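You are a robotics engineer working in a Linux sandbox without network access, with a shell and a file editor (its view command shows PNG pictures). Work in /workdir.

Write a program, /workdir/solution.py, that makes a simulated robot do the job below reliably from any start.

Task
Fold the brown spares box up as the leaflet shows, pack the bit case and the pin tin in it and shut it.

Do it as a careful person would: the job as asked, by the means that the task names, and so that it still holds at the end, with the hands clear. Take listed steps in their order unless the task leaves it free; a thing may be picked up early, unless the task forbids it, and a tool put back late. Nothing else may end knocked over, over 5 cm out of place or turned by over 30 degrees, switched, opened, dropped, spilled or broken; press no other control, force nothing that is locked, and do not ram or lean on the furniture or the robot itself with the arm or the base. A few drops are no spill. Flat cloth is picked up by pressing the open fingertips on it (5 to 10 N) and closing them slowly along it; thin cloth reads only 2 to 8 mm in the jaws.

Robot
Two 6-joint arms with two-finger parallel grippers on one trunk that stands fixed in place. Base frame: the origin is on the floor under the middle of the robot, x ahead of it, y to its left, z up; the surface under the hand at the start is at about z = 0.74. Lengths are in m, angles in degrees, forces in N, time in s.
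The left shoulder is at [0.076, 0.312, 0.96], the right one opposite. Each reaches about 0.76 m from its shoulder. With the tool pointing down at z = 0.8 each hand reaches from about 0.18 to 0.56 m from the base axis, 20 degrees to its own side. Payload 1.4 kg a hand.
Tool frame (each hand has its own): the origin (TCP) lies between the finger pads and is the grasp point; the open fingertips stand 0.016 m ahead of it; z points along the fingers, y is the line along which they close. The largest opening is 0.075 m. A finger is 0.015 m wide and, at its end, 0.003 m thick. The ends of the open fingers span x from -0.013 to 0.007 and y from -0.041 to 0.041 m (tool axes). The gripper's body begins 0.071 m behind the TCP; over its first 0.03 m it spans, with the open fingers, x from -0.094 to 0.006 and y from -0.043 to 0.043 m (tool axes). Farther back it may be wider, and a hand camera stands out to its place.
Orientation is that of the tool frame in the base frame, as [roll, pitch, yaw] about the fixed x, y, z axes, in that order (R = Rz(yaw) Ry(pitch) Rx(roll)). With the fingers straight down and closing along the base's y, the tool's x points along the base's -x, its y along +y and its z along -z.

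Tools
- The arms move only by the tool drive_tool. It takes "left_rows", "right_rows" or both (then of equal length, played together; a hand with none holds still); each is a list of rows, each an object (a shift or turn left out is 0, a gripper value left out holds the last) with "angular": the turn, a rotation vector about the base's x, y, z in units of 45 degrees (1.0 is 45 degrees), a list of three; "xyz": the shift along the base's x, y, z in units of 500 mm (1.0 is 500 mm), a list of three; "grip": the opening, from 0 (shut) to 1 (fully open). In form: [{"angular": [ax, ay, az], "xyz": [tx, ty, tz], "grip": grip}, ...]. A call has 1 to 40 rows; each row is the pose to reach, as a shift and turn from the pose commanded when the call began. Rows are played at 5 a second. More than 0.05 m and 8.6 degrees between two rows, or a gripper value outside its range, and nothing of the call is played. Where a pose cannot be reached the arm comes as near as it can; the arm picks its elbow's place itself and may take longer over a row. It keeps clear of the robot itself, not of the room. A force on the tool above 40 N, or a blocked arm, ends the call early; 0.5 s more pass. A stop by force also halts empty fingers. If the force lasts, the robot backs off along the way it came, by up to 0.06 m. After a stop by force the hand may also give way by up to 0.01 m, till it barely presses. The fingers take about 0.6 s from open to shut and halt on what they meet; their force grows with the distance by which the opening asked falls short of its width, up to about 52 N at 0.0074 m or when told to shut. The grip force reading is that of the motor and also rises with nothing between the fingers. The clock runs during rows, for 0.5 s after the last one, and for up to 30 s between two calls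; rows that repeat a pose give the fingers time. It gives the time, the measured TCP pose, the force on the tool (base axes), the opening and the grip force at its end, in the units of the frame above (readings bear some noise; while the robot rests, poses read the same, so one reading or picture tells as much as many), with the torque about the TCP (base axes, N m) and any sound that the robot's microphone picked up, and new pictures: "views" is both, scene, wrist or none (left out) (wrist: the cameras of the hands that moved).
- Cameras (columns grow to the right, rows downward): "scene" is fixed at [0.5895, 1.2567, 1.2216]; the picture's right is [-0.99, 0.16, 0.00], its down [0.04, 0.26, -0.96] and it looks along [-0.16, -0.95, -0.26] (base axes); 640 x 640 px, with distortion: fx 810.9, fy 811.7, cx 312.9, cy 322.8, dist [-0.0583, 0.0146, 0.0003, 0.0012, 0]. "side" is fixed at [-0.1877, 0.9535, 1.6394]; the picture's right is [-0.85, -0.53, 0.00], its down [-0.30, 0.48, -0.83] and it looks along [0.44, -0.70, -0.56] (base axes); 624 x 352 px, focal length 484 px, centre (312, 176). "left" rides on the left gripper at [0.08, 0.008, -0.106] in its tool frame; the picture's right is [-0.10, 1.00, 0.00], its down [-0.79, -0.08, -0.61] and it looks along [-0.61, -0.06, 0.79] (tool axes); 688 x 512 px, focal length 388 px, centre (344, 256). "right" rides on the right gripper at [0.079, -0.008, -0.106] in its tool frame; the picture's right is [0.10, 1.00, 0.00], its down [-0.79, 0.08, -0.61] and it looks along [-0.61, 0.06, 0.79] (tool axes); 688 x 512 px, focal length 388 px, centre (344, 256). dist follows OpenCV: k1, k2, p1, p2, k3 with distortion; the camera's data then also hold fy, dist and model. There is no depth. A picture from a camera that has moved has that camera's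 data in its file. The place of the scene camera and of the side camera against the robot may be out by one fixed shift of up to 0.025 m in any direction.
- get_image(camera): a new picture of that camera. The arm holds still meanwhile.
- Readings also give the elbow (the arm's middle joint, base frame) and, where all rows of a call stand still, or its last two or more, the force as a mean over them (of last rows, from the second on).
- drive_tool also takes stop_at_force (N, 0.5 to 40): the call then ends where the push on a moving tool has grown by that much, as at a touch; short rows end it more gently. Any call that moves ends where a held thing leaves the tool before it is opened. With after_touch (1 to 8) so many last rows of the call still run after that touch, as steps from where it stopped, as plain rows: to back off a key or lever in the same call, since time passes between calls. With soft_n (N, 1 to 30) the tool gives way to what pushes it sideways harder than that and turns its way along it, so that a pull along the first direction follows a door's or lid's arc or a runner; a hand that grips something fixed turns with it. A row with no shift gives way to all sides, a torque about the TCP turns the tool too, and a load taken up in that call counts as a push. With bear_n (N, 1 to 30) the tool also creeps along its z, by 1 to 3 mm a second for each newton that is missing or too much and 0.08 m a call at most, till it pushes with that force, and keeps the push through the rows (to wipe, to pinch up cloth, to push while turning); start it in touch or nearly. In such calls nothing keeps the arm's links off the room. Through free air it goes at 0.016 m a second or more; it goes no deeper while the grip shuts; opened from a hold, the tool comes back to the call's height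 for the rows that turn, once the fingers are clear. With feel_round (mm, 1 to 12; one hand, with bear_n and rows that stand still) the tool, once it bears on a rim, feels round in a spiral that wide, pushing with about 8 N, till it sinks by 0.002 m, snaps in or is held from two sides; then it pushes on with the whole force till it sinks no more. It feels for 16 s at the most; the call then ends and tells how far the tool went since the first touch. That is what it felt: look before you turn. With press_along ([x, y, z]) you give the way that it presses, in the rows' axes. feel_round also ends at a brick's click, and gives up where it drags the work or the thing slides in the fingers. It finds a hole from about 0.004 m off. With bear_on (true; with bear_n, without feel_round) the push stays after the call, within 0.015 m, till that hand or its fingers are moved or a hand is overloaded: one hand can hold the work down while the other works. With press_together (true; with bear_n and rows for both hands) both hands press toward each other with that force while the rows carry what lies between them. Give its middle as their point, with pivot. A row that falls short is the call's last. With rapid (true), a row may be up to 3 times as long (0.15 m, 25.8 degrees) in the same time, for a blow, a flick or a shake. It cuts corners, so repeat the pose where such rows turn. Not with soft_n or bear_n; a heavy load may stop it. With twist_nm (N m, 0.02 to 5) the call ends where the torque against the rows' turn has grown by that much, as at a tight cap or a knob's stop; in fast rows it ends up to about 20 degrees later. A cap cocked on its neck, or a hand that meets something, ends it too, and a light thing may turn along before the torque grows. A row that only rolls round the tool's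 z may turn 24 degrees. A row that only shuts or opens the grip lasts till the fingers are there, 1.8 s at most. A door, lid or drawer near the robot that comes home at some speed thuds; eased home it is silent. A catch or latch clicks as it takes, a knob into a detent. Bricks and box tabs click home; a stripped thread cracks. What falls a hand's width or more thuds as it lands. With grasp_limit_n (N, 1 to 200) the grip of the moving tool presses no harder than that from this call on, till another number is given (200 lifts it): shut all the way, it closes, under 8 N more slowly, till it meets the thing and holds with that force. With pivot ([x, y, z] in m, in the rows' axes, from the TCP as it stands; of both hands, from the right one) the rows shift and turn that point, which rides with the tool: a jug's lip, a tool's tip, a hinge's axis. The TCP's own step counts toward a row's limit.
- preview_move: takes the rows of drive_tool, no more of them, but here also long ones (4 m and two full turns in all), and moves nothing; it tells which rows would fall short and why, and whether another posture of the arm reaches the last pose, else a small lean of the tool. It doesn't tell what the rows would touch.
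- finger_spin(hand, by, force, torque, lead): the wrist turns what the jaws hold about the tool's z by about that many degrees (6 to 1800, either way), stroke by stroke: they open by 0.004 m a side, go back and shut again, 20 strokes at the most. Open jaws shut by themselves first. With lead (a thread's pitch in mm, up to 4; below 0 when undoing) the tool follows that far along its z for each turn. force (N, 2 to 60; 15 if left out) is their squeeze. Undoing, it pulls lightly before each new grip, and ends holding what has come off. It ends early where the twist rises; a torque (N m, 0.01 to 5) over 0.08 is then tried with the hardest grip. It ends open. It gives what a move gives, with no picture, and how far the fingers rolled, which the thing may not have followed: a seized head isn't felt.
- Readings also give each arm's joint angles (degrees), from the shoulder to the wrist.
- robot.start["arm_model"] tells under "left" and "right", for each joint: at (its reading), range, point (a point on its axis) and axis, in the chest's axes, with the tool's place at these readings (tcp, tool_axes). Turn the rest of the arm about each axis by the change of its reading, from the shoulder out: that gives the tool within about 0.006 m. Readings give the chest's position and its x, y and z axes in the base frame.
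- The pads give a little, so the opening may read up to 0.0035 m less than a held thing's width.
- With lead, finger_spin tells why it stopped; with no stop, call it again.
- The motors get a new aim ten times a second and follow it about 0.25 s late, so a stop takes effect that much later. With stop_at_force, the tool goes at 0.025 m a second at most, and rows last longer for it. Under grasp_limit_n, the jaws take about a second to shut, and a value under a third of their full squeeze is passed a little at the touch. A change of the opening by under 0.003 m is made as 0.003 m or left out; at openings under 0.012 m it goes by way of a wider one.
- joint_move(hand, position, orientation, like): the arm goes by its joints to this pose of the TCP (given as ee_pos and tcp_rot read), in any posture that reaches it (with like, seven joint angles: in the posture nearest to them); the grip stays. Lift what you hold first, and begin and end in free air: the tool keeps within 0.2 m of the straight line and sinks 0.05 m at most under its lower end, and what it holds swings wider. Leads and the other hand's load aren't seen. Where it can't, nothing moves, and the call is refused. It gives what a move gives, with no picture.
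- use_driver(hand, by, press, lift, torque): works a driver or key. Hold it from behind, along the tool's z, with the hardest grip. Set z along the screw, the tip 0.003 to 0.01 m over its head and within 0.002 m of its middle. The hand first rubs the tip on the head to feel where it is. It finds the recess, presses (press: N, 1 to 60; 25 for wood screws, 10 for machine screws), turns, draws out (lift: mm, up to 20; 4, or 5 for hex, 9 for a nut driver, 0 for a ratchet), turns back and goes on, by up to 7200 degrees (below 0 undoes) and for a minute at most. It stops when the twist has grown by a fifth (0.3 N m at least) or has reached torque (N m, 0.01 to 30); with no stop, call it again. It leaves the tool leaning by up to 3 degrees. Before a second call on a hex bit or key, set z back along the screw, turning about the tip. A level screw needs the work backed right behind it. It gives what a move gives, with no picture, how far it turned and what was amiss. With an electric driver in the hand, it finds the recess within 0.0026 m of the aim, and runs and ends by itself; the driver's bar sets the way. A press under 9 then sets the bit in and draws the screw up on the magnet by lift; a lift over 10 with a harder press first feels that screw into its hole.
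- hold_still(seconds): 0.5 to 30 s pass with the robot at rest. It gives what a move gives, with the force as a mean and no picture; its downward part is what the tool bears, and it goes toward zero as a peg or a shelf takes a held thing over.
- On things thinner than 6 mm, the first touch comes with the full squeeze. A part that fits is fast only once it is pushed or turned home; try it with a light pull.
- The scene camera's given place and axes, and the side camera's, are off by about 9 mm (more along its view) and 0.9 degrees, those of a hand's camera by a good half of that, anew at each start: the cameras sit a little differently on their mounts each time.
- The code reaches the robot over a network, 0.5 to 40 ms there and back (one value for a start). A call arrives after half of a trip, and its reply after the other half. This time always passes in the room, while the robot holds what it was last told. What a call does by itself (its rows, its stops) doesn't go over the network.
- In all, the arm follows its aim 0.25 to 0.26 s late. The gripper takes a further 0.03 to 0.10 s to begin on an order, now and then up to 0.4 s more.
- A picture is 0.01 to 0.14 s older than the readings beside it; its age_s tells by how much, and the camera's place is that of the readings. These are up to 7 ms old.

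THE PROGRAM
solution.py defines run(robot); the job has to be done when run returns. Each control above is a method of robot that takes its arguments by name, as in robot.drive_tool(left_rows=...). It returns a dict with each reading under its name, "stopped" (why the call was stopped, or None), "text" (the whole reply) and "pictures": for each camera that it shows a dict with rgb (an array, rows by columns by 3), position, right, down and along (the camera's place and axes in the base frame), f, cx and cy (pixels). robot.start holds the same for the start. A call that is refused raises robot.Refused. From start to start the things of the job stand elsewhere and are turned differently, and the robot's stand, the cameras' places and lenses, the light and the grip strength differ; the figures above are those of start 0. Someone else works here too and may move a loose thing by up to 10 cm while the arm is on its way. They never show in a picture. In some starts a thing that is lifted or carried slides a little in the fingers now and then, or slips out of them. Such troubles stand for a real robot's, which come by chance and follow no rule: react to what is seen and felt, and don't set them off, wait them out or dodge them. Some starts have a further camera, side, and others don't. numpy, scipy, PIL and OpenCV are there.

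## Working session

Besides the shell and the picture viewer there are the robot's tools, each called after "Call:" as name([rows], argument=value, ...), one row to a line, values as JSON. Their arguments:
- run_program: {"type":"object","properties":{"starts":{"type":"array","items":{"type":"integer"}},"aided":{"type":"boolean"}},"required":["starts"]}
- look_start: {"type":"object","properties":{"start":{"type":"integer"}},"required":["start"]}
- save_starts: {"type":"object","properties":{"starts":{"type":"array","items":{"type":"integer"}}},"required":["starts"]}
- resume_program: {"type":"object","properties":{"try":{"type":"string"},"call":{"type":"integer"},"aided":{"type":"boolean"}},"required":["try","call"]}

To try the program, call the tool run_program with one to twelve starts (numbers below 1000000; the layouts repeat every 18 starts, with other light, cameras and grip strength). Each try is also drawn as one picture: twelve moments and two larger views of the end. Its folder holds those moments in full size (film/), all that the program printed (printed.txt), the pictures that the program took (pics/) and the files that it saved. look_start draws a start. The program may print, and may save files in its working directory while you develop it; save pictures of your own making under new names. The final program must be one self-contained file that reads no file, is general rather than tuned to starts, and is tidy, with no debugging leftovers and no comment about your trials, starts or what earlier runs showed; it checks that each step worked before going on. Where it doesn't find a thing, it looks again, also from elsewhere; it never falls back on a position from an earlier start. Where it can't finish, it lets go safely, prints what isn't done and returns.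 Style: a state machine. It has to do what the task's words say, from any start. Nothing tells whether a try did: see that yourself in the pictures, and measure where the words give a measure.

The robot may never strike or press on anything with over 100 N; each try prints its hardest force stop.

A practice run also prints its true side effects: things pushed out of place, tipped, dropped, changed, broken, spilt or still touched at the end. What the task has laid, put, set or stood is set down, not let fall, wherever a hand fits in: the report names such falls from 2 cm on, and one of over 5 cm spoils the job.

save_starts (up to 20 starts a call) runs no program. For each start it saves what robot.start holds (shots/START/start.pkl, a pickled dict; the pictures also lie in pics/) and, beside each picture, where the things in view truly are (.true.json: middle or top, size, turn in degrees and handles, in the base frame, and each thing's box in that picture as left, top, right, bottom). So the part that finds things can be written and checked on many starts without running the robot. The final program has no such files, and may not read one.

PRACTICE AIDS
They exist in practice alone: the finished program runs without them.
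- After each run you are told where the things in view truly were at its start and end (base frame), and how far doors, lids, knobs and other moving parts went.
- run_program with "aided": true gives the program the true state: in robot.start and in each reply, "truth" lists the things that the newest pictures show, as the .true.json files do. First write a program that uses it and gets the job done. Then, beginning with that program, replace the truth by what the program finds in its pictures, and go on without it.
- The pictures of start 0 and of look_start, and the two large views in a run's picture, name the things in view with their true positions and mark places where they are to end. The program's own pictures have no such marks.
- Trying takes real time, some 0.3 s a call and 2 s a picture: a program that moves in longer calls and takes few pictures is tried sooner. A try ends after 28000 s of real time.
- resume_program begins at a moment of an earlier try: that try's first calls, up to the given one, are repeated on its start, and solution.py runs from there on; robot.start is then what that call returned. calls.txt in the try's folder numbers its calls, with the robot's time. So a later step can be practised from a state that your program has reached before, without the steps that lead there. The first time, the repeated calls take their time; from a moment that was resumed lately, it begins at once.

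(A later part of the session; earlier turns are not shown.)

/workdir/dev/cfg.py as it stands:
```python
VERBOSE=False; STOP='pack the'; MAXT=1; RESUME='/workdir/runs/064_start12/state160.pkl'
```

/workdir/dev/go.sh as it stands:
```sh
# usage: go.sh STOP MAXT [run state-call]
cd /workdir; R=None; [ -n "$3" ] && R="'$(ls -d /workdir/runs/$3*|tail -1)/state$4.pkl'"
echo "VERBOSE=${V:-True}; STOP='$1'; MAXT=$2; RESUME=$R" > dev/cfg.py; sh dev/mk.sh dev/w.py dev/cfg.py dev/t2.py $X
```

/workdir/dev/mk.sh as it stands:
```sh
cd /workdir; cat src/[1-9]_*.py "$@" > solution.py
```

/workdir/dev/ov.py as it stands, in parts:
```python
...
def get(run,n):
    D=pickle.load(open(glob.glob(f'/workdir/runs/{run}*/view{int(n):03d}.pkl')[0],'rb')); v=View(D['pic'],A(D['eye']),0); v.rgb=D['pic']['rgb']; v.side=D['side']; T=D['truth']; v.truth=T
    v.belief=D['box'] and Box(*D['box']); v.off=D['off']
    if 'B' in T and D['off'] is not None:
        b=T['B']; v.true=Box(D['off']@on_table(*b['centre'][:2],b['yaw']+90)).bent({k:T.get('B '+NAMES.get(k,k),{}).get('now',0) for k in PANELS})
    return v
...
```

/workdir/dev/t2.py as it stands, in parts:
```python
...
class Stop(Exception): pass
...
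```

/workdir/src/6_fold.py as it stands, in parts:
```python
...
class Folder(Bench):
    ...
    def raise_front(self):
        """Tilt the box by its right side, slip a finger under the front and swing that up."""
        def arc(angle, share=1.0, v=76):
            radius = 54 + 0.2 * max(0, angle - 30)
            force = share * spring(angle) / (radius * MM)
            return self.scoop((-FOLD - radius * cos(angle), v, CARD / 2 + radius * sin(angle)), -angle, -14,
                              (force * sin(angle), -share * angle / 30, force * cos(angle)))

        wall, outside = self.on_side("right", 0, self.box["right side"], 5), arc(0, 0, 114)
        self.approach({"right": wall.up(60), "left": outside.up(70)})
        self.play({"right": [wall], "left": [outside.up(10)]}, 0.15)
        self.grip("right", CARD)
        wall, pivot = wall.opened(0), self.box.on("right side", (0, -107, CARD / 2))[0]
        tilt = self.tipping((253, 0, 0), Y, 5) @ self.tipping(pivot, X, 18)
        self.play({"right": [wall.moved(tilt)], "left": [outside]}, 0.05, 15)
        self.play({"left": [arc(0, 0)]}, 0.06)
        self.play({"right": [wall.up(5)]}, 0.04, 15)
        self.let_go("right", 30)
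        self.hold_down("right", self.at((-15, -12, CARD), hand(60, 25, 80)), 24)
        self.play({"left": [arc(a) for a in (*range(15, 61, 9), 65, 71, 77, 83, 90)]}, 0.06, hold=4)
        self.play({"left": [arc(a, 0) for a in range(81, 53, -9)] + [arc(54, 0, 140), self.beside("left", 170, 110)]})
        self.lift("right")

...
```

```bash
cd /workdir; cat src/7_pack.py src/8_job.py
```

```text
# ---------------------------------------------------------------- packing

SLOTS = {"bit case": -35, "pin tin": 37}                  # v of each item's place in the box
HOMES = {"left": (0.35, 0.34), "right": (0.35, -0.11)}    # where each hand has things best in reach
PACKING_LEANS = (15, 7, 22, 29)                           # those that keep the hand off lid and front
HOVER, LOW, HIGH = 70, 14, 53                             # heights of looking, carrying and passing the walls, mm


def raised(where, mm):
    return pose(p=Z * mm * MM) @ where


def holding(where, lean):
    """The open jaws across an item."""
    return touch(where, (0, 0, 3.5 + 7 * sin(lean)), hand(0, lean), WIDE - 3)


class Packer(Bench):
    """The moves that fetch the items, park them and put them in the box. A plan is
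    the hand to use, its waypoints from hovering over the item on, and the skill to use them."""

    def packed(self, name):
        if name not in self.items:
            return False
        u, v, _ = apply(inv(self.box.pose), item_solid(name, self.items[name])).T / MM
        v = v * np.sign(SLOTS[name])
        return self.latched and -54 < u.min() and u.max() < 58 and -8 < v.min() and v.max() < 81

    def in_the_way(self, name, zone):
        return name in self.items and (footprint([item_solid(name, self.items[name])]) & zone).any()

    def hands_for(self, name):
        return sorted(SIDES, key=lambda side: np.linalg.norm(self.items[name][:2, 3] - self.rig[side].points[0, :2]))

    def clear(self, name, poses, height):
        """Whether the item can pass through these poses at this height (mm)."""
        solids = self.box.solids() + [item_solid(other, self.items[other]) for other in self.items if other != name]
        blocked = footprint([solid for solid in solids if solid[:, 2].max() > TABLE + (height - 4) * MM])
        blocked = (distance_to(blocked) < 0.008) | (self.room < 0.008)
        blocked &= distance_to(footprint([item_solid(name, poses[0])])) > 0.008
        swept = [item_solid(name, blend(a, b, s)) for a, b in zip(poses, poses[1:]) for s in np.linspace(0, 1, 12)]
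        return not (footprint(swept) & blocked).any()

    def grips(self, side, where, leans, avoid):
        """An item's poses, either way round, and the leans in which this hand can take it."""
        for lean, flip in product(leans, (0, 180)):
            way = holding(where @ pose(turn(Z, flip)), lean)
            if self.fits(side, [way, way.up(HOVER)], avoid):
                yield where @ pose(turn(Z, flip)), lean

    def plan_packing(self, name):
        avoid = self.obstacles(name)
        for side in self.hands_for(name):
            slot, over, beside = (self.box.pose @ pose(p=np.array(spot) * MM) for spot in
                                  ((0, SLOTS[name], CARD), (-8, SLOTS[name], HIGH), (10, SIDES[side] * 155, 0)))
            for where, lean in self.grips(side, self.items[name], PACKING_LEANS, avoid):
                if np.abs(apply(inv(self.box.pose), where[:3, 3])[:2]).max() < SIDE_FOLD * MM:
                    route = [raised(where, HIGH)]
                else:
                    height = LOW if self.clear(name, [where, beside], LOW) else HIGH
                    route = [raised(where, height), raised(beside, height), raised(beside, HIGH)]
                ways = [holding(stop, lean) for stop in (*route, over, raised(slot, 32), slot)]
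                narrow = [way.opened(ITEMS[name][1]) for way in ways]
                if self.fits(side, narrow[:-2], avoid) and self.fits(side, narrow[-3:]):
                    return side, [holding(where, lean).up(HOVER), holding(where, lean), *ways], self.carry
        return self.plan_parking(name, footprint([]))

    def plan_parking(self, name, zone):
        """Take the item as near to a hand's home as can be, outside the zone: carried, or else towed."""
        avoid, start = self.obstacles(name), self.items[name]
        others = [item_solid(other, self.items[other]) for other in self.items if other != name]
        space = np.min([distance_to(footprint(self.box.solids() + others)), distance_to(zone) + 0.02, self.room], 0)
        for side in self.hands_for(name):
            spots = np.array(list(product(np.arange(0.23, 0.58, 0.02), np.arange(-0.45, 0.55, 0.02))))
            spots = spots[(look_up(space, spots) > 0.065) & (SIDES[side] * (spots[:, 1] - self.box.pose[1, 3]) > 0)]
            spots = sorted(spots, key=lambda spot: np.linalg.norm(spot - HOMES[side]))
            for where, lean in self.grips(side, start, (15, 5, 27, 38), avoid):
                for spot, turned in product(spots[:25], (0, 40, -40, 80, -80)):
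                    end = on_table(*spot, self.rig[side].facing(spot) + turned)
                    ways = [holding(where, lean).up(HOVER)] + [holding(stop, lean) for stop in
                                                               (where, raised(where, LOW), raised(end, LOW), end)]
                    if (self.fits(side, [holding(end, 15).up(HOVER), holding(end, 15)], avoid)
                            and self.clear(name, [where, end], LOW) and self.fits(side, ways[2:], avoid)):
                        return side, ways, self.carry
            ends = (on_table(*spot, yaw_of(start)) for spot in spots if np.linalg.norm(spot - start[:2, 3]) > 0.03)
            ends = islice((end for end in ends if self.clear(name, [start, end], 0)), 25)
            for end in sorted(ends, key=lambda end: not any(self.grips(side, end, PACKING_LEANS[:2], avoid))):
                facing = self.rig[side].facing(start[:3, 3])
                for lean, turned, aside in product((20, 32, 42), (0, 60, -60), (0, 35, -35)):
                    rot = hand(facing + turned, lean, facing + aside)
                    a, b = (touch(pose(p=stop[:3, 3]), (0, 0, ITEMS[name][2] + 2), rot) for stop in (start, end))
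                    ways = [a.up(HOVER).opened(WIDE), a, b, b.up(HOVER).opened(WIDE)]
                    if self.fits(side, [a]) and self.fits(side, ways, avoid):
                        return side, ways, self.tow
        raise Trouble(f"no way to take the {name}")

    def sight(self, name, side):
        """Note the item from where the hand is, or forget it if it isn't there."""
        if self.note_item(name, [self.rig.view(side)]) > 16:
            self.items.pop(name)
            raise Trouble(f"the {name} is not where it was")

    def move(self, name, plan):
        """Hover over the item until a picture from there bears the plan out, and follow that."""
        side, ways, _ = plan()
        for _ in range(4):
            hover = ways[0]
            self.park(OTHER[side])
            self.travel({side: hover})
            self.sight(name, side)
            side, ways, skill = plan()
            distance, angle = gap(hover.pose, ways[0].pose)
            if distance < 0.012 and angle < 12:
                skill(name, side, ways)
                return self.sight(name, side)
        raise Trouble(f"no steady view of the {name}")

    def carry(self, name, side, ways):
        width, arm = ITEMS[name][1], self.rig[side]
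        self.play({side: ways[:2]}, 0.12)
        self.play({side: [ways[1].opened(width - 16)]}, hold=0.8, grasp_limit_n=30)
        held = arm.opening
        try:
            for way in ways[2:]:
                if abs(arm.opening - width) > 6:
                    raise Trouble(f"the {name} is not in the jaws")
                self.play({side: [way.opened(width - 16)]}, 0.1 if way is ways[-1] else 0.14, carrying=True)
        except Trouble:
            self.items.pop(name)
            if arm.opening > width - 6:
                self.set_down(side)
            raise
        loose = ways[-1].opened(held + 10)
        self.play({side: [loose, loose, loose.up(25), loose.up(HOVER).opened(held + 20)]}, grasp_limit_n=FULL_GRIP)

    def set_down(self, side):
        """Lower what the hand holds until it rests on something."""
        self.rig.relax()
        way = self.rig[side].way
        way = way.opened(way.opening - 16).up(min(0, (TABLE + 0.021 - way.pose[2, 3]) / MM))
        self.play({side: [way]}, 0.03, carrying=True, stop_at_force=8)

    def tow(self, name, side, ways):
        _, a, b, away = ways
        self.haul({side: (a, b)}, 8)
        self.play({side: [away]}, 0.12)

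    def find(self, name):
        """Look for an item: over the whole table, then from close by at each part of it."""
        if self.note_item(name, self.survey()) < 30:
            return
        for side, spot in product(SIDES, product((0.3, 0.58), (0.12, 0.36))):
            target = np.array(spot) * (1, SIDES[side])
            way = viewpoint(target, self.rig[side].facing(target), 0.5 * target[0] - 0.05, 0.36)
            if self.fits(side, [way], self.obstacles()):
                self.park(OTHER[side])
                self.travel({side: way})
                if self.note_item(name, [self.rig.view(side)]) < 30:
                    return


# ---------------------------------------------------------------- the state machine

TRAY_PLACE = on_table(0.382, 0.075)        # where the box stands while its tray is folded, ...
LID_PLACE = on_table(0.335, 0.085, 7)   # ... and from then on
WORK_ROOM = np.array([(0.2, 0.3), (0.5, 0.35), (0.56, 0.27), (0.48, -0.07), (0.39, -0.115), (0.26, -0.085)])   # for the hands


@dataclass
class State:
    """A step of the job: whether it is done, how to do it, and the angles it is to leave."""
    name: str
    done: bool
    action: Callable
    angles: dict = field(default_factory=dict)
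    tries: int = 4


def stages(where, goal):
    """The poses by way of which the box goes to the goal: a long turn is made there, in parts."""
    turned = wrap(yaw_of(goal) - yaw_of(where))
    if abs(turned) < 50:
        return [goal]
    parts = int(abs(turned) / 55) + 1
    return [on_table(*goal[:2, 3], yaw_of(where) + turned * i / parts)
            for i in range(int(gap(where, goal)[0] < 0.025), parts + 1)]


class Job(Folder, Packer):

    def swept(self, poses):
        """The table map's cells that the box needs to pass through these poses."""
        return distance_to(footprint([solid for a, b in zip(poses, poses[1:]) for s in np.linspace(0, 1, 12)
                                      for solid in self.box.at(blend(a, b, s)).solids()])) < 0.012

    def placing(self, folding):
        """The states that bring the box to its place and keep the items out of its and the hands' way."""
        goal = LID_PLACE if self.latched else TRAY_PLACE
        distance, angle = gap(self.box.pose, goal)
        placed = distance < (0.014 if folding else 0.03) and angle < (4 if folding else 9)
        poses = [self.box.pose] + ([self.box.pose] if placed else stages(self.box.pose, goal))
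        room = footprint([WORK_ROOM] * folding)
        for name in ITEMS:
            yield State(f"move the {name} out of the way",
                        self.packed(name) or not self.in_the_way(name, self.swept(poses[:2]) | room & placed),
                        partial(self.move, name, partial(self.plan_parking, name, self.swept(poses) | room)), tries=8)
        yield State("put the box in place", placed, partial(self.slide if self.latched else self.drag, poses[1]),
                    tries=14)

    def states(self):
        """All states in the leaflet's order."""
        yield State("find the blank", self.calibrated, self.calibrate, tries=3)
        if not self.calibrated:
            return
        box, lid = self.box, {name: self.box[name] for name in ("back", "lid")}
        shut = box["back"] + box["lid"] > 170
        if not shut:
            for name in ITEMS:
                yield State(f"find the {name}", name in self.items, partial(self.find, name), tries=8)
            yield from self.placing(box["flap"] < 45)
        if not self.latched:
            for side in SIDES:
                name = side + " side"
                yield State(f"lift the {name}", box[name] > 9, partial(self.lift_side, side), {name: 18}, 7)
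                yield State(f"fold the {name} up", box[name] > 55, partial(self.fold_side, side), {name: 77})
            for side in SIDES:
                ends = [end for end in ("back", "front") if box[f"{side} {end} ear"] < 65]
                yield State(f"fold the {side} ears in", not ends and box[side + " side"] > 69,
                            partial(self.fold_ears, side, ends),
                            {side + " side": 78, side + " front ear": 86, side + " back ear": 86})
            yield State("fold the front up", box["front"] > 30, self.raise_front, {"front": 45})
        yield State("roll the front over until its tabs click", self.latched, self.roll_front,
                    {"front": 88, "top": 85, "inner": 95, "left side": 88, "right side": 88})
        yield State("fold the back up", box["back"] > 32, self.raise_back, {"back": 44, "lid": 1})
        yield State("crease the lid", box["lid"] > 20, self.crease_lid, {**lid, "lid": 31})
        yield State("fold the wings in", min(box["left wing"], box["right wing"]) > 60, self.fold_wings,
                    {**lid, "left wing": 78, "right wing": 78})
        yield State("fold the flap in", box["flap"] > 45, self.fold_flap, {**lid, "flap": 61})
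        for name in ITEMS:
            yield State(f"pack the {name}", shut or self.packed(name),
                        partial(self.move, name, partial(self.plan_packing, name)), tries=8)
        yield State("shut the lid", shut, self.shut, {**swing(180), "flap": 87})

    def back_off(self):
        """Stop pushing, let go and draw both hands away."""
        self.rig.relax()
        ways = {side: self.rig[side].way.opened(min(WIDE, self.rig[side].opening + 14)) for side in SIDES}
        self.play({side: [way, way.back(30), way.back(30).up(40)] for side, way in ways.items()
                   if way.pose[2, 3] < TABLE + 0.22} or {"left": [ways["left"]]}, 0.08, grasp_limit_n=FULL_GRIP)

    def attempt(self, action, *arguments):
        """Run an action. Gives whether it went through; if not, the hands are left free."""
        try:
            action(*arguments)
            return True
        except Trouble as trouble:
            print("  trouble:", trouble)
        for _ in range(2):
            with suppress(Trouble):
                self.back_off()
                break
        return False

    def run(self):
        tries = Counter()
        while state := next((state for state in self.states() if not state.done), None):
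            tries[state.name] += 1
            if tries[state.name] > state.tries:
                break
            print(state.name)
            self.attempt(state.action)
            if self.calibrated and not any(self.attempt(self.look, state.angles) for _ in range(2)):
                break
        self.attempt(self.park, *SIDES)
        undone = [state.name for state in self.states() if not state.done]
        print("Not done: " + "; ".join(undone) if undone else "The box is folded, packed and shut.")


def run(robot):
    Job(robot).run()
```

```bash
cd /workdir; grep -n "def raise_front" -A32 dev/steps.py | cut -c1-220; ls runs | tail -5; tail -40 runs/064*/log.txt | cut -c1-150
```

```text
061_start11
061_start12
062_start12
063_start12
064_start12
== #126 t=218 real=167 bc [ 459.  -150.8] err[ 0.4 -4.9] -1 pt [345.6 370.2] err[-1.4  1.6] -0
fold the left ears in
  #131 r [ -2.5 -54.2   1.5] F[-1 -1 17] w0.0  box[-1 -1 -0]
  #133 l [35.9 74.4 19.7] F[2 0 0] w0.0 lbe=148 ls=70 box[-2 -1 1]
  #134 lbe=83 box[-2 -1 1]
  #136 l [-28.5  77.5  30.6] F[-1  0  0] w0.0 lfe=154 ls=66 box[-2 -1 1]
  #137 lfe=87 box[-2 -1 1]
  #138 l [-0.1 90.1 31.1] F[1 3 0] w0.0 ls=92 box[-2 -1 1]
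  #139 ls=77 box[-2 -1 1]
   refine 469 0.87
  #143 t=270 saw [373.7  77.6] -3.3 box[-1 0 1] ls=78/77 lfe=87/87 lbe=83/83 
== #143 t=270 real=230 bc [ 457.1 -153. ] err[ 1.3 -2.2] -1 pt [345.6 370.2] err[-1.4  1.6] -0
fold the right ears in
  #148 l [-2.2 50.3  1.2] F[ 1  0 19] w0.0  box[-1 0 1]
  #150 r [ 49.4 -71.   21.1] F[4 1 1] w0.0 rbe=135 rs=92 box[-3 0 -1]
  #151 rbe=76 rs=78 box[-3 0 -1]
  #153 r [-30.2 -81.6  28.6] F[0 1 0] w0.0 rfe=158 rs=67 box[-3 0 -1]
  #154 rfe=90 box[-3 0 -1]
  #155 r [ -1.4 -93.9  32.1] F[ 1 -3  0] w0.0 rs=92 box[-3 0 -1]
  #156 rs=79 box[-3 0 -1]
   refine 482 0.9
  #160 t=322 saw [371.5  78.1] -4.4 box[-0 -0 -0] rs=84/79 rfe=86/90 rbe=85/76 
== #160 t=322 real=295 bc [ 457.1 -152.7] err[ 1.4 -2.4] -0 pt [345.6 370.2] err[-1.4  1.6] -0
put the box in place
  #164 l [14.7 49.8  3.5] F[0 0 1] w0.0 r [ 19.2 -59.7   4.6] F[-4 -1  4] w0.0  box[11 -2 1]
  #165 l [16.3 49.1  3.5] F[ 1 -1 -1] w0.0 r [ 19.3 -59.3   4.6] F[-2 -1  6] w0.0  box[11 -2 1]
  #166 l [ 3.1 53.2  3.5] F[1 0 1] w0.0 r [ 19.2 -58.8   4.3] F[-2 -2  8] w0.0  box[11 -2 1]
   refine 483 0.92
  #171 t=339 saw [382.8  75.4] -3.8 box[-1 -1 0]  
== #171 t=339 real=314 bc [ 458.7 -152.4] err[ 0.  -3.3] -1 pt [345.6 370.2] err[-1.4  1.6] -0
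fold the front up
  #175 rs=84 box[-1 2 0]
  #176 rs=66 box[0 4 0] t5
  #178 rs=87 box[1 1 0] t3
  #179 rs=79 box[1 1 0] t3
  #183 r [ -3.  -56.   -0.3] F[ 0 -1 24] w0.0 fw=9 box[1 1 0] t2
  #184 l [-76.7  82.3  50.6] F[-5  4 -3] w74.9 fw=70 rlw=2 box[13 2 -6] t7
  #185 fw=37 box[13 2 -6]
  #185 r [  2.5 -54.5  -1.4] F[ 0 -1 24] w0.0  box[13 2 -6]
  trouble: the left hand cannot reach
```

```bash
cd /workdir; sed -i 's/self.at((-15, -12, CARD), hand(60, 25, 80)), 24)/self.at((-12, -25, CARD), hand(45, 34, 80)), 24)/' src/6_fold.py; grep -n "raise_front\|def front" dev/steps.py | head; V=False sh dev/go.sh 'pack the' 1 064 160; python3 dev/dry2.py q 12 | tail -30
```

```text
12  move the pin tin out of  carry left [350. 370.] 14 rm=4#4 vias 4 t43 cpu0.4
12 !! roll the front over unti  air=29#6 deck=-6#7 gap=26#18 vias 0 t311 cpu0.3
12 !! crease the lid  air=22#14 deck=-5#4 vias 0 t382 cpu0.2
12 !! pack the bit case carry right [ 350. -110.] -147 deck=17#3 easel=10#3 vias 0 t476 cpu0.3
12  pack the bit case carry right [339.3  50.3] -173 deck=27#3 vias 0 t491 cpu0.3
12  pack the pin tin carry left [330.5 121.7] 7 deck=17#3 rm=8#4 vias 4 t512 cpu0.4
12 !! shut the lid  air=8#1 deck=6#11 easel=15#1 gap=30#15 lm=6#1 rm=-8#1 vias 3 t552 cpu0.4
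```

Call:
resume_program(try="064_start12", call=160, aided=true)

```text
start 12: the program ran to its end; ended at 404 s after 44 calls; force stops 1, the hardest at 40 N; side effects: spares inner is still touched; picture: runs/065_start12/film.png
truly, at the start (base frame, m): brown spares box middle [0.295, 0.058, 0.741], turned -96.0 degrees; bit case middle [0.466, -0.145, 0.749], turned 157.0 degrees; brown spares box inside top [0.297, 0.058, 0.743], turned -96.0 degrees; pin tin middle [0.35, 0.321, 0.749], turned 86.0 degrees; box leaflet middle [0.427, -0.424, 0.873], turned -83.0 degrees; brown spares box left side middle [0.307, 0.17, 0.741], turned to 0.0 degrees (shut 90.0, open 0.0); brown spares box left back ear middle [0.389, 0.162, 0.741], turned to 0.0 degrees (shut 90.0, open 0.0); brown spares box left front ear middle [0.222, 0.179, 0.741], turned to -0.0 degrees (shut 90.0, open 0.0); brown spares box left lid wing middle [0.469, 0.143, 0.741], turned to 0.0 degrees (shut 90.0, open 0.0); brown spares box back wall middle [0.378, 0.049, 0.741], turned to -0.0 degrees (shut 90.0, open 0.0); brown spares box front wall middle [0.212, 0.066, 0.741], turned to -0.0 degrees (shut 90.0, open 0.0); brown spares box lid middle [0.456, 0.041, 0.741], turned to -0.0 degrees (shut 90.0, open 0.0); brown spares box wall top middle [0.188, 0.069, 0.741], turned to -0.0 degrees (shut 90.0, open 0.0); brown spares box inner wall middle [0.163, 0.072, 0.741], turned to 0.0 degrees (shut 90.0, open 0.0); brown spares box lid flap middle [0.529, 0.034, 0.741], turned to 0.0 degrees (shut 90.0, open 0.0); brown spares box right side middle [0.284, -0.055, 0.741], turned to 0.0 degrees (shut 90.0, open 0.0)
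truly, at the end (base frame, m): brown spares box middle [0.412, 0.089, 0.781], turned -100.0 degrees; bit case middle [0.466, -0.145, 0.749], turned 157.0 degrees; brown spares box inside top [0.414, 0.089, 0.782], turned -100.0 degrees; pin tin middle [0.341, 0.376, 0.749], turned 15.0 degrees; brown spares box right side middle [0.401, -0.006, 0.802], turned to 78.7 degrees (shut 90.0, open 0.0); brown spares box inner wall middle [0.343, 0.101, 0.865], turned to 2.5 degrees (shut 90.0, open 0.0); brown spares box wall top middle [0.345, 0.101, 0.841], turned to 3.4 degrees (shut 90.0, open 0.0); brown spares box right front ear middle [0.351, 0.03, 0.82], turned to 89.4 degrees (shut 90.0, open 0.0); brown spares box left front ear middle [0.373, 0.167, 0.821], turned to 87.1 degrees (shut 90.0, open 0.0); brown spares box front wall middle [0.349, 0.1, 0.816], turned to 66.3 degrees (shut 90.0, open 0.0); brown spares box right back ear middle [0.468, 0.006, 0.791], turned to 75.9 degrees (shut 90.0, open 0.0); brown spares box left side middle [0.433, 0.183, 0.802], turned to 77.0 degrees (shut 90.0, open 0.0); brown spares box back wall middle [0.493, 0.076, 0.763], turned to 3.2 degrees (shut 90.0, open 0.0); brown spares box right lid wing middle [0.554, -0.039, 0.752], turned to 0.5 degrees (shut 90.0, open 0.0); brown spares box left back ear middle [0.49, 0.15, 0.793], turned to 82.1 degrees (shut 90.0, open 0.0); brown spares box lid middle [0.569, 0.063, 0.753], turned to 3.0 degrees (shut 90.0, open 0.0)
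truly, parts that move: brown spares box left side turns from 90 (shut) to 0 (open) degrees: 0 at the start, 0 to 134.9 on the way, 77 at the end; brown spares box left back ear turns from 90 (shut) to 0 (open) degrees: 0 at the start, -1.3 to 147.6 on the way, 82.1 at the end; brown spares box left front ear turns from 90 (shut) to 0 (open) degrees: -0 at the start, -1.4 to 154.1 on the way, 87.1 at the end; brown spares box left lid wing turns from 90 (shut) to 0 (open) degrees: 0 at the start, 0 to 0 on the way, 0 at the end; brown spares box back wall turns from 90 (shut) to 0 (open) degrees: -0 at the start, -0.4 to 3.2 on the way, 3.2 at the end; brown spares box front wall turns from 90 (shut) to 0 (open) degrees: -0 at the start, -0 to 92.3 on the way, 66.3 at the end; brown spares box lid turns from 90 (shut) to 0 (open) degrees: -0 at the start, -0.2 to 3 on the way, 3 at the end; brown spares box wall top turns from 90 (shut) to 0 (open) degrees: -0 at the start, -0 to 8.3 on the way, 3.4 at the end
calls 204 real 108 troubles 1   #204 bw=3 fw=66 lfe=87 l=3 rfe=89 rs=79 wt=3 box[23 4 -8] t13
```

```bash
cd /workdir; cat $(ls -d runs/*|tail -1)/log.txt | cut -c1-170
```

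```text
== #160 t=322 real=0 bc [ 457.1 -152.7] err[ 1.4 -2.4] -0 pt [345.6 370.2] err[-1.4  1.6] -0
put the box in place
  #164 l [12.4 50.6  2.5] F[-4  3  6] w0.0 r [ 21.5 -62.8   3.4] F[-3 -1  9] w0.0  box[13 -4 1]
  #165 l [14.2 49.9  2.4] F[-2  0  7] w0.0 r [ 21.6 -62.    3.4] F[-4 -2 10] w0.0  box[13 -4 1]
  #166 l [13.3 49.9  1.9] F[1 1 8] w0.0 r [ 21.5 -61.3   3.6] F[-3 -2 12] w0.0  box[13 -4 1]
  #167 l [11.8 50.7  1.7] F[ 1 -1  6] w0.0 r [ 20.4 -60.2   3.5] F[-3 -4 13] w0.0  box[13 -4 1]
   refine 485 0.99
  #172 t=341 saw [385.2  73.3] -3.9 box[-1 -1 0]  
== #172 t=341 real=21 bc [ 459.1 -152. ] err[-0.2 -3.9] -0 pt [345.6 370.2] err[-1.4  1.6] -0
fold the front up
  #176 rs=84 box[-1 3 0]
  #177 rs=66 box[0 6 0] t5
  #179 rs=87 box[1 1 0] t3
  #180 rs=79 box[1 1 0] t3
  #184 r [-18.8 -29.9  -0.6] F[ 0  0 23] w0.0 fw=25 box[1 1 0]
  #185 l [-75.1  80.8  53.6] F[-5  4 -2] w74.9 fw=91 lfe=94 rfe=94 wt=2 box[1 1 0]
  #186 fw=50 lfe=87 rfe=90 box[1 1 0]
   refine 456 0.98
  #190 t=382 saw [387.1  74.5] -3.8 box[-1 0 0] front=50/50 
== #190 t=382 real=72 bc [ 457.7 -152.6] err[ 0.8 -2.8] -2 pt [345.6 370.2] err[-1.4  1.6] -0
roll the front over until its tabs click
  #194 rs=84 box[-1 2 0]
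  #195 r [ 14.3 -92.3  14.9] F[-2 -2 11] w2.0 rs=88 box[-1 2 0]
   refine 210 0.98
  #197 t=392 saw [386.7  78. ] -3.7 box[-1 -1 0] rs=91/88 front=52/50 
  #200 l [-53.7  40.9  49.2] F[-13   3  23] w49.1 fw=92 lfe=99 rfe=135 wt=8 box[4 -1 -2]
  #201 >> stopped in row 6 (left hand): the force on the tool passed its limit at 40 N (the readings are from after the stop); the commanded pose is now the measured one 
  #201 l [-40.4  38.9  49.4] F[-2  1  2] w36.3 iw=3 lfe=94 rfe=106 wt=6 box[12 -3 -4]
  trouble: stopped in row 6 (left hand): the force on the tool passed its limit at 40 N (the readings are from after the stop); the commanded pose is now the measured one
  #204 bw=3 fw=66 lfe=87 l=3 rfe=89 rs=79 wt=3 box[23 4 -8] t13
```

View /workdir/runs/065_start12/film.png

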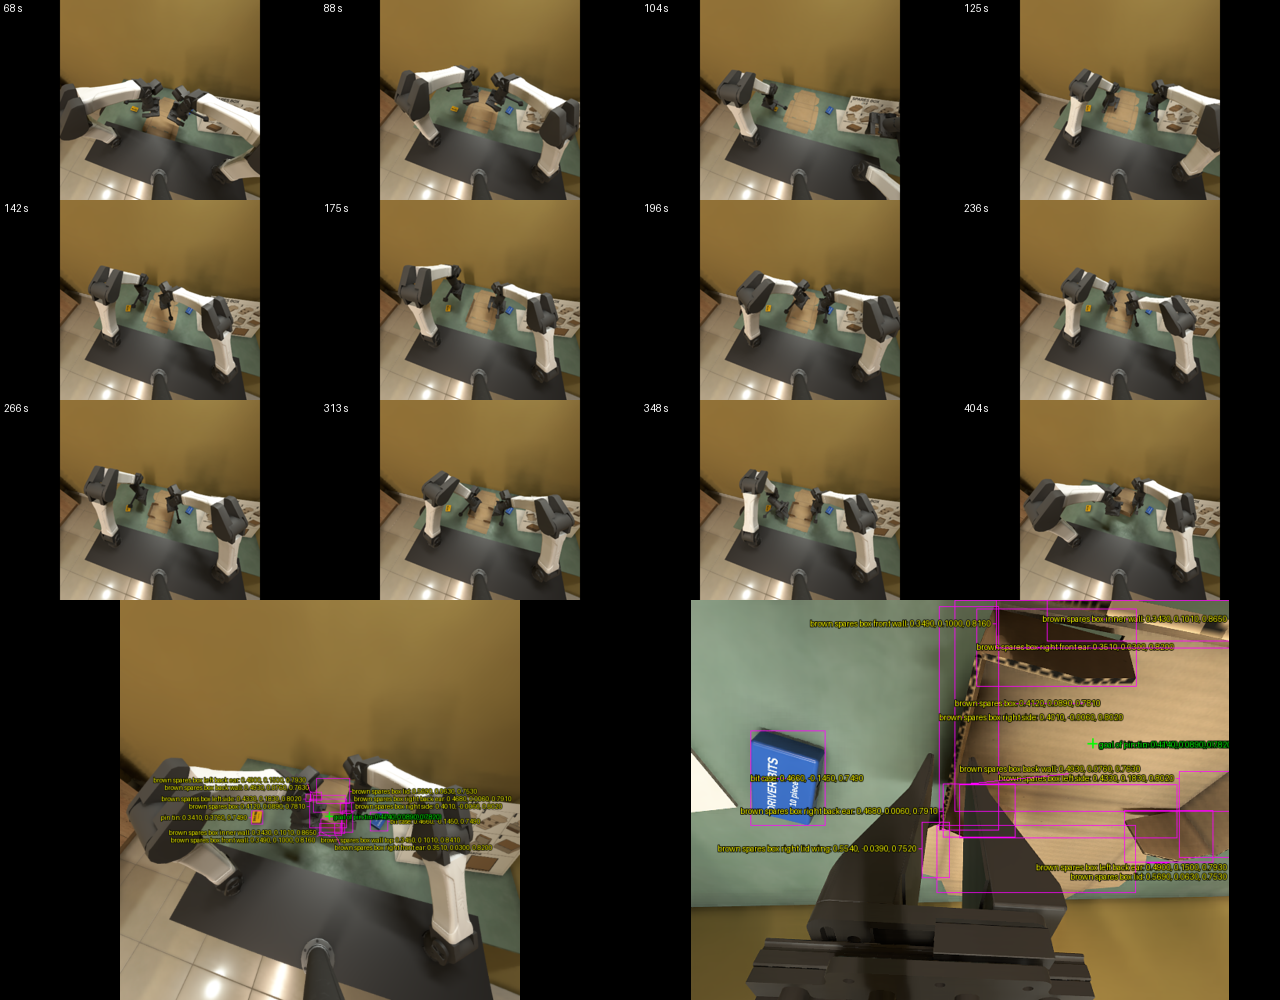

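```bash
cd /workdir; grep -n "^def \|^class " dev/steps.py; ls runs/060*; 
```

```text
2:def move_item(g,h,name,to,yaw_to=0):
9:def drag(g,goal,f=6):
17:def pinch_lift(g,h,top=24,press=22,grip=15):
32:def fold_side(g,h,wait=4):
41:def fold_ear(g,h,end,wait=3):
51:def press(g,h,u,v,f=18,**k):
53:def sweep(g,h,k,r=54,top=90,wait=4,edge=89):
76:def roll(g,v=36,d=24,out=22):
92:def clamp(g,h,u=15,f=12):
99:def unclamp(g,h):
101:def slide(g,h,goal):
104:def latch(g,v=36,out=22):
118:def up(T,z): return pose(p=(0,0,z))@T
119:def grab(g,h,v=50,lean=35):
123:def spring(a,L=186): return .0046*L/186*(min(a,15)+.35*max(0,a-15))
124:def back_up(g,h='left',r=105,top=115,wait=3,v=108):
139:def slide(g,h,goal):
141:def tilted(B,t): return B@about(np.array([-63,0,0])*MM,Y,-t)
142:def wing_grip(h,obl=45,s=70,r=20):
145:def flap_grip(h,obl=25,v=40,r=14):
148:def back(T,d): return T@pose(p=(0,0,-d))
149:def W(g,h,th,b,l,t=0): return tilted(g.B,t)@panel_pose(h+' wing',{'back':b,'lid':l,h+' wing':th})@wing_grip(h)
150:def take_wing(g,h,b,l,tilt=0):
155:def crease_lid(g,h,b,top=84):
161:def twist_wing(g,h,b,l,top=138,end=84,wait=4):
164:def leave_wing(g,h,b,l):
166:def twist_flap(g,h,b,l,top=112,wait=4,end=163,obl=15):
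175:def release(g,h):
177:def pack(g,h,name,v,lean=15,u=0):
186:def split(T): b=np.interp(T,[87,127,135,145,155,165,180],[44,67,74,81,86,88,89]); return {'back':b,'lid':T-b}
187:def side_forks(g,end=152,s2=66,r=16,dv1=30):
197:def lid_finger(g,h,T,s=75,w=60,lam=30,v=56,f=1.5,gap=0):
200:def ridge(g,T,f,a=22,d=21,v=-5,out=30,gap=0,k=0,Fz=0,w=None,lean=None):
207:def backstop(g,du=0,z=33,f=0,v=-5):
209:def tuck(g,T=149):
calls.txt
film
film.png
pics
printed.txt
solution.py
state232.pkl
state238.pkl
state263.pkl
```

```bash
cd /workdir; sed -n '76,100p;104,117p' dev/steps.py | cut -c1-260; grep -l "def roll" runs/*/solution.py | tail -3; for r in runs/04* runs/05*; do grep -c "wt=" $r/printed.txt | sed "s|^|$r |"; done | awk '$2>3'
```

```text
def roll(g,v=36,d=24,out=22):
    def P(th,phi,lean,F,w=None,gap=0):
        p,n=g.on('inner',(-111.3-d,v,-gap-3*max(0,np.cos(np.radians(phi)))),front=th,top=phi/2,inner=phi/2)
        l=np.radians(lean)
        if w is None: w=(p[0]+63.5)/np.cos(l)
        R=turn(Y,-lean)@grip_frame(-90,out,-90); g.off={'left':np.array([.003,0,0])}
        return (g.B@pose(R,p*MM-R@(TIP+[.003,w/2*MM,0])),w*MM,(F[0],0,F[1]))
    th=g.ang('front wall'); a=P(th-4,0,19,(0,0),0,12)
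    g.play({'left':[(pose(p=(-.01,0,.06))@a[0],0),a]},speed=.12)
    g.play({'left':[P(t,0,24,((t-th)/(88-th)*2.4,0),0) for t in np.linspace(th,88,6)]},speed=.06)
    g.play({'left':[P(88,f,24,(2.8,-f/14),min(50,f*2)) for f in range(10,51,10)]},speed=.06)
    g.play({'left':[P(88,f,22,(3,-f/12),50) for f in range(60,91,10)]},speed=.06)
    def Q(z,w,lean,fz,fu=0):
        R=turn(Y,-lean)@grip_frame(-90,out,-90)
        return (g.B@pose(R,np.array([-64,v,z])*MM-R@(TIP+[.003,-w/2*MM,0])),w*MM,(fu,0,-fz))
    g.play({'left':[Q(28,40,15,8,2),Q(24,36,8,6,1),Q(20,33,3,4)]},speed=.04)
def clamp(g,h,u=15,f=12):
    e=SIDES[h]
    def P(th):
        p,n=g.on(h+' side',(u,e*107,1.5),**{h+' side':th}); R=turn(X,-e*(90-th))@grip_frame(0,3,0); return g.B@pose(R,p*MM-R@TIP)
    T=P(g.ang(h+' side')); up=lambda T,z:pose(p=(0,0,z))@T
    g.play({h:[(up(T,.07),.03),T]},speed=.15,log=False)
    g.play({h:[(T,0)]*3+[(T,0,(0,0,-f)),(P(88),0,(0,0,-f))]},speed=.05,spin=20)
def unclamp(g,h):
    g.play({h:[(None,0),(None,.03)]},log=False); g.lift(h)
def latch(g,v=36,out=22):
    def Q(z,w,lean,fz,fu=0):
        R=turn(Y,-lean)@grip_frame(-90,out,-90)
        return (g.B@pose(R,np.array([-64,v,z])*MM-R@(TIP+[.003,-w/2*MM,0])),w*MM,(fu,0,-fz))
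    g.play({'left':[Q(17,26,0,3),Q(15,22,0,2)]},speed=.01,hold=1,log=False)
    g.play({'left':[(Q(13,10,0,4)[0],0,(0,0,-2))]},speed=.01,hold=5,grasp_limit_n=200)
    unclamp(g,'right')
    H=g.hold('right',-52,-52,lean=30,to=85,head=15)
    g.play({'right':[H(90),H(55)]},speed=.1,log=False); g.play({'right':[H(48),H(47,(0,0,-18))]},speed=.05)
    for w in (8,3,8,3,7):
        o=g.play({'left':[(None,w*MM,(0,0,-8))]},hold=6)
        if 'click' in o['text']: break
    else: raise Halt()
    g.play({'left':[(None,w*MM),(None,.03)]},log=False); g.off={}; g.lift('left','right',by=.06)
runs/063_start12/solution.py
runs/064_start12/solution.py
runs/065_start12/solution.py
runs/041_start1 4
runs/042_start1 8
runs/043_start1 6
runs/044_start1 8
runs/045_start1 21
runs/046_start1 23
runs/047_start1 4
runs/048_start1 6
runs/049_start1 13
runs/050_start1 6
runs/052_start1 11
runs/054_start1 7
```

```bash
cd /workdir; cat dev/ov.py | cut -c1-200; cat runs/065*/calls.txt | tail -14 | cut -c1-160
```

```text
# overlay the model on saved views: ov.py run n1,n2,.. [truth|fit] scale
import sys,glob,pickle
exec(''.join(open(f).read() for f in sorted(glob.glob('/workdir/src/[1-9]_*.py'))))
np.set_printoptions(linewidth=200,suppress=True,precision=1)
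NAMES={'front':'front wall','top':'wall top','inner':'inner wall','back':'back wall','flap':'lid flap','left wing':'left lid wing','right wing':'right lid wing'}
class A:
    def __init__(s,e): s.eye=lambda q:e
def get(run,n):
    D=pickle.load(open(glob.glob(f'/workdir/runs/{run}*/view{int(n):03d}.pkl')[0],'rb')); v=View(D['pic'],A(D['eye']),0); v.rgb=D['pic']['rgb']; v.side=D['side']; T=D['truth']; v.truth=T
    v.belief=D['box'] and Box(*D['box']); v.off=D['off']
    if 'B' in T and D['off'] is not None:
        b=T['B']; v.true=Box(D['off']@on_table(*b['centre'][:2],b['yaw']+90)).bent({k:T.get('B '+NAMES.get(k,k),{}).get('now',0) for k in PANELS})
    return v
def draw(v,box,sc=1):
    im=cv2.resize(v.rgb[...,::-1].copy(),None,fx=sc,fy=sc,interpolation=cv2.INTER_CUBIC)
    m=v.silhouette(box.solids(),sc); cv2.drawContours(im,cv2.findContours(m,cv2.RETR_LIST,cv2.CHAIN_APPROX_NONE)[0],-1,(255,0,255),1)
    p,n,no,e=outline_errors(v,box,4)
    for q,d,x in zip(v.project(p),no,e): cv2.circle(im,tuple(np.round((q+d*x+.5)*sc-.5).astype(int).tolist()),1,(0,255,255) if abs(x)<2 else (0,0,255),-1)
    return im
if __name__=='__main__':
    ims=[]
    for n in sys.argv[2].split(','):
        v=get(sys.argv[1],n); ims.append(draw(v,v.true if sys.argv[3]=='truth' else v.belief,float(sys.argv[4])))
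    c=int(sys.argv[5]) if len(sys.argv)>5 else 2; ims+=[ims[0]*0]*(-len(ims)%c)
    cv2.imwrite('/tmp/v.png',np.vstack([np.hstack(ims[i:i+c]) for i in range(0,len(ims),c)]))
191 385.3 s drive_tool
192 385.3 s get_image
193 386.6 s drive_tool
194 388.4 s drive_tool
195 390.3 s drive_tool
196 391.7 s drive_tool
197 391.7 s get_image
198 393.8 s drive_tool
199 395.1 s drive_tool
200 399.1 s drive_tool
201 400.7 s drive_tool
202 401.4 s joint_move
203 402.2 s joint_move
204 404.1 s drive_tool
```

```bash
cd /workdir; for r in 045 046 049 052; do echo $r; grep -n "wt=\|iw=" runs/$r*/printed.txt | head -14 | cut -c1-200; done; ls runs/065*/film runs/065*/pics | head -40
```

```text
045
11:#142 l tips [-65.9  31.   76.9] F [-2  1 -1] w 0.0 gf 42 fw=86 iw=2 lfe=89 ls=77 rs=90 wt=3 box [0. 0. 3.] -0 t2
12:#143 l tips [-90.3  35.7  49.8] [-44.6  35.9  70.2] F [-4  1  3] w 50.0 gf 0 fw=91 iw=12 lfe=94 rfe=107 rs=88 wt=20 box [2. 1. 0.] -1 t0
13:#144 l tips [-77.5  35.4  34.1] [-31.5  35.7  53.7] F [-3  0  6] w 50.0 gf 0 fw=92 iw=20 lfe=100 ls=82 rfe=112 wt=55 box [2. 1. 0.] -1 t0
14:#145 l tips [-60.1  33.7  23.6] [-27.2  33.9  26. ] F [-1  1  5] w 32.9 gf 1 fw=91 iw=62 lfe=94 ls=87 rfe=93 wt=71 box [2. 1. 0.] -1 t0
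16:#146 l tips [-60.5  33.6  21.3] [-35.7  33.6  21.6] F [-1  0  5] w 24.8 gf 2 fw=89.0 iw=69.2 lfe=90.9 ls=88.1 rfe=90.9 wt=79.7 box [2. 1. 0.] -1 t0
17:fw=89.0 iw=69.2 lbe=84.6 lfe=90.9 ls=88.1 rbe=82.2 rfe=90.9 rs=88.0 wt=79.7 box [2. 1. 0.] -1 t0
18:#147 l tips [-61.4  32.2  19.7] [-40.4  32.2  19.8] F [0 1 6] w 21.0 gf 2 fw=89.5 iw=76.6 wt=80.6 box [2. 1. 0.] -1 t0
19:fw=89.5 iw=76.6 lbe=84.6 lfe=91.2 ls=88.3 rbe=82.2 rfe=91.1 rs=88.1 wt=80.6 box [2. 1. 0.] -1 t0
21:#148 l tips [-60.8  32.8  18.7] [-43.7  32.6  19. ] F [ 0  0 -1] w 17.1 gf 3 fw=88.6 iw=89.1 lfe=89.7 rfe=89.5 wt=76.3 box [3. 1. 1.] -1 t0
22:fw=88.6 iw=89.1 lbe=84.6 lfe=89.7 ls=88.0 rbe=82.2 rfe=89.5 rs=88.0 wt=76.3 box [3. 1. 1.] -1 t0
23:#149 l tips [-60.9  32.1  18. ] [-46.6  31.9  18.2] F [0 1 9] w 14.3 gf 7 iw=94.7 wt=75.4 box [3. 1. 1.] -1 t0
24:fw=88.8 iw=94.7 lbe=84.6 lfe=89.6 ls=88.1 rbe=82.2 rfe=89.6 rs=88.0 wt=75.4 box [3. 1. 1.] -1 t0
25:#150 l tips [-60.9  32.1  18. ] [-48.   32.   18.2] F [1 1 9] w 12.9 gf 8 iw=99.8 wt=72.6 box [3. 1. 1.] -1 t0
26:fw=89.2 iw=99.8 lbe=84.6 lfe=89.8 ls=88.0 rbe=82.2 rfe=89.8 rs=88.0 wt=72.6 box [3. 1. 1.] -1 t0
046
1:fw=90.7 iw=61.8 lbe=84.6 lfe=93.9 ls=87.1 rbe=82.2 rfe=92.7 rs=87.9 wt=70.6 box [2. 1. 0.] -1 t0
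2:#147 l tips [-61.9  32.1  18.6] [-41.3  32.   18.8] F [-1  1  4] w 20.6 gf 2 fw=88.7 iw=78.4 lfe=90.2 ls=88.2 rfe=90.1 wt=80.3 box [2. 1. 0.] -1 t0
3:#148 l tips [-61.9  32.1  17.1] [-45.5  32.   17.4] F [0 1 9] w 16.4 gf 5 iw=86.3 box [2. 1. 0.] -1 t0
4:fw=88.9 iw=86.3 lbe=84.6 lfe=90.0 ls=88.3 rbe=82.2 rfe=90.0 rs=88.2 wt=80.0 box [2. 1. 0.] -1 t0
5:fw=88.8 iw=86.3 lbe=84.6 lfe=89.9 ls=88.3 rbe=82.2 rfe=89.5 rs=88.4 wt=80.1 box [2. 1. 0.] -1 t0
7:#152 r tips [-57.3 -56.8  46.2] F [ 0  0 12] w 0.0 gf 40 fw=88.5 wt=80.8 box [2. 1. 0.] -1 t0
8:fw=88.5 iw=85.6 lbe=84.6 lfe=89.5 ls=88.4 rbe=82.2 rfe=89.5 rs=88.4 wt=80.8 box [2. 1. 0.] -1 t0
9:#154 l tips [-61.8  32.1  16.8] [-46.1  32.   17.1] F [1 2 8] w 15.7 gf 8 iw=87.1 wt=79.9 box [2. 1. 0.] -1 t0
10:fw=88.5 iw=87.1 lbe=84.6 lfe=89.5 ls=88.3 rbe=82.2 rfe=89.5 rs=88.3 wt=79.9 box [2. 1. 0.] -1 t0
12:fw=88.5 iw=87.1 lbe=84.6 lfe=89.5 ls=88.3 rbe=82.2 rfe=89.5 rs=88.3 wt=79.9 box [2. 1. 0.] -1 t0
14:fw=88.5 iw=87.2 lbe=84.6 lfe=89.5 ls=88.3 rbe=82.2 rfe=89.5 rs=88.3 wt=79.8 box [2. 1. 0.] -1 t0
15:#157 l tips [-61.8  32.   16.8] [-46.4  31.9  17.2] F [-1  2  9] w 15.4 gf 20 fw=88.6 iw=88.1 wt=79.2 box [2. 1. 0.] -1 t0
16:fw=88.6 iw=88.1 lbe=84.6 lfe=89.6 ls=88.3 rbe=82.2 rfe=89.6 rs=88.3 wt=79.2 box [2. 1. 0.] -1 t0
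17:#158 l tips [-61.3  32.3  17.1] [-47.   32.2  17.4] F [ 0  3 10] w 14.3 gf 26 iw=93.1 wt=75.7 box [2. 1. 0.] -1 t0
049
1:#148 l tips [-60.2  32.9  20. ] [-51.4  32.8  20.1] F [ 1 -1  6] w 8.8 gf 54 fw=90 iw=112 lfe=90 ls=88 rfe=90 wt=68 box [2. 1. 0.] -1 t0
2:#152 r tips [-53.  -54.1  47.4] F [ 2  0 16] w 0.0 gf 39 iw=111 wt=69 box [3. 1. 1.] -1 t1
3:#153 l tips [-64.5  32.7  16.9] [-50.5  32.6  17.1] F [-1  1  2] w 14.0 gf 0 iw=106 wt=71
6:    fw=51 iw=65 lbe=84 lfe=84 ls=78 rbe=82 rfe=86 rs=78 wt=41 box [-61. 215.  13.] 39 t7
7:#159 r tips [-49.  -41.4  35.7] [-57.4 -41.6  35.4] F [-2 -2  6] w 8.4 gf 52 fw=40 iw=-7 lfe=82 rfe=61 rs=67 wt=74 box [37.  5. 20.] 1 t17
8:#160 r tips [-170.1 -167.4   37.3] [-175.5 -163.6   37. ] F [1 1 4] w 6.6 gf 43 fw=41 iw=-18 rs=65 wt=78 box [ -70. -181.   19.] -35 t13
9:    fw=41 iw=-18 lbe=84 lfe=82 ls=78 rbe=82 rfe=61 rs=65 wt=78 box [47. 13. 19.] 1 t13
11:#162 l tips [164.2 104.7  79.5] [163.4 142.1  14.6] F [-1  0  1] w 74.9 gf 0 fw=43 iw=-15 rfe=62 rs=64 wt=73 box [44.  2. 25.] -1 t21
13:#163 l tips [166.4  70.3  75. ] [166.5 107.7  10.1] F [1 1 0] w 74.9 gf 0 iw=-12 rs=63 wt=70 box [44.  1. 25.] -1 t22
14:#165 r tips [-55.2 -43.3  30.6] F [-4 -1 13] w 5.6 gf 37 fw=45 iw=11 rfe=63 wt=53 box [43.  2. 23.] 0 t22
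16:#166 l tips [107.5  67.9 143.9] [125.5 103.5  80.5] F [1 0 0] w 74.9 gf 0 iw=13 rs=62 wt=51 box [43.  2. 24.] 0 t22
17:#167 l tips [  1.5  66.9 153.8] [ 35.4 102.   97. ] F [ 0 -1  0] w 74.9 gf 0 fw=46 iw=15 wt=49 box [44.  2. 24.] 0 t23
18:#169 l tips [120.1 123.4 137.3] [137.7 161.1  75. ] F [-2 -2  0] w 74.9 gf 0 iw=16 box [44.  2. 24.] 0 t23
19:    fw=46 iw=16 lbe=84 lfe=82 ls=78 rbe=82 rfe=63 rs=62 wt=48 box [44.  2. 25.] 0 t23
052
11:#142 l tips [-65.1  32.4  77.7] F [-1  0 -1] w 0.0 gf 42 fw=86 iw=2 lfe=89 ls=77 rs=89 wt=3 box [0. 0. 3.] 0 t1
12:#143 l tips [-89.8  36.6  50.3] [-44.1  36.5  70.8] F [-4  1  5] w 50.0 gf 0 fw=91 iw=12 lfe=94 rfe=102 rs=88 wt=21 box [3. 1. 0.] -2 t0
13:#144 l tips [-76.8  36.4  35. ] [-30.8  36.6  54.6] F [-3  0  6] w 50.0 gf 0 fw=92 iw=20 lfe=100 ls=82 rfe=112 wt=55 box [3. 1. 0.] -2 t0
14:#145 l tips [-58.9  33.9  24.2] [-26.1  33.9  26.6] F [-1 -1  5] w 32.9 gf 1 fw=91 iw=67 lfe=94 ls=86 rfe=94 wt=65 box [3. 1. 0.] -2 t0
15:#147 l tips [-59.9  32.6  20.2] [-51.1  32.5  20.3] F [2 1 7] w 8.8 gf 54 fw=90 iw=111 lfe=90 ls=88 rfe=90 wt=69 box [3. 1. 0.] -1 t0
16:#151 r tips [-52.8 -54.4  46.9] F [ 0  0 21] w 0.0 gf 40 iw=110 wt=70 box [3. 1. 1.] -1 t1
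18:#152 l tips [-61.   33.   18.7] [-51.5  32.9  18.9] F [ 1  2 10] w 9.5 gf 9 iw=100 ls=89 rs=89 wt=80 box [3. 1. 1.] -1 t1
21:    fw=90 iw=100 lbe=85 lfe=90 ls=89 rbe=82 rfe=90 rs=89 wt=80 box [ 4. -2.  1.] -1 t0
28:#165 l tips [110.6  70.5 135.6] [128.3 108.7  73.6] F [ 2  1 -2] w 74.9 gf 0 fw=91 llw=8 l=8 rbe=85 wt=81 box [ 0. -2.  2.] 0 t1
30:#168 l tips [120.3 123.7 137.1] [138.3 161.3  74.8] F [-1 -1  0] w 74.9 gf 0 bw=44 fw=90 lbe=85 rbe=85 wt=80 box [-2.  0.  0.] 1 t0
31:    bw=44 fw=90 iw=100 lbe=85 lfe=90 ls=89 rbe=85 rfe=90 rs=89 wt=80 box [-2.  0.  0.] 1 t0
runs/065_start12/film:
00_68s.png
01_88s.png
02_104s.png
03_125s.png
04_142s.png
05_175s.png
06_196s.png
07_236s.png
08_266s.png
09_313s.png
10_348s.png
11_404s.png

runs/065_start12/pics:
196_right.json
196_right.png
198_left.json
198_left.png
208_left.json
208_left.png
209_right.json
209_right.png
211_right.json
211_right.png
228_left.json
228_left.png
229_right.json
229_right.png
231_right.json
231_right.png
237_left.json
237_left.png
```

```bash
cd /workdir; cat > dev/split.py <<'E'
_spy_on=spy_on
def spy_on(job,spy):
    _spy_on(job,spy); p0=job.play
    def play(paths,*a,**k):
        n=max(map(len,paths.values()))
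        if n<SPLIT: return p0(paths,*a,**k)
        t=''
        for i in range(0,n,SPLITBY):
            t+=p0({h:p[min(i,len(p)-1):i+SPLITBY] for h,p in paths.items()},*a[:2],**{**k,'hold':0 if i+SPLITBY<n else (a[2] if len(a)>2 else k.get('hold',.2))})
        if SPLITSTOP: raise Stop()
        return t
    job.play=job.rig.play=play
SPLIT=12;SPLITBY=2;SPLITSTOP=True
E
X=dev/split.py V=True sh dev/go.sh 'pack the' 1 065 190; python3 dev/ov.py 065 197 truth 1.5 1
```

```text
(no output)
```

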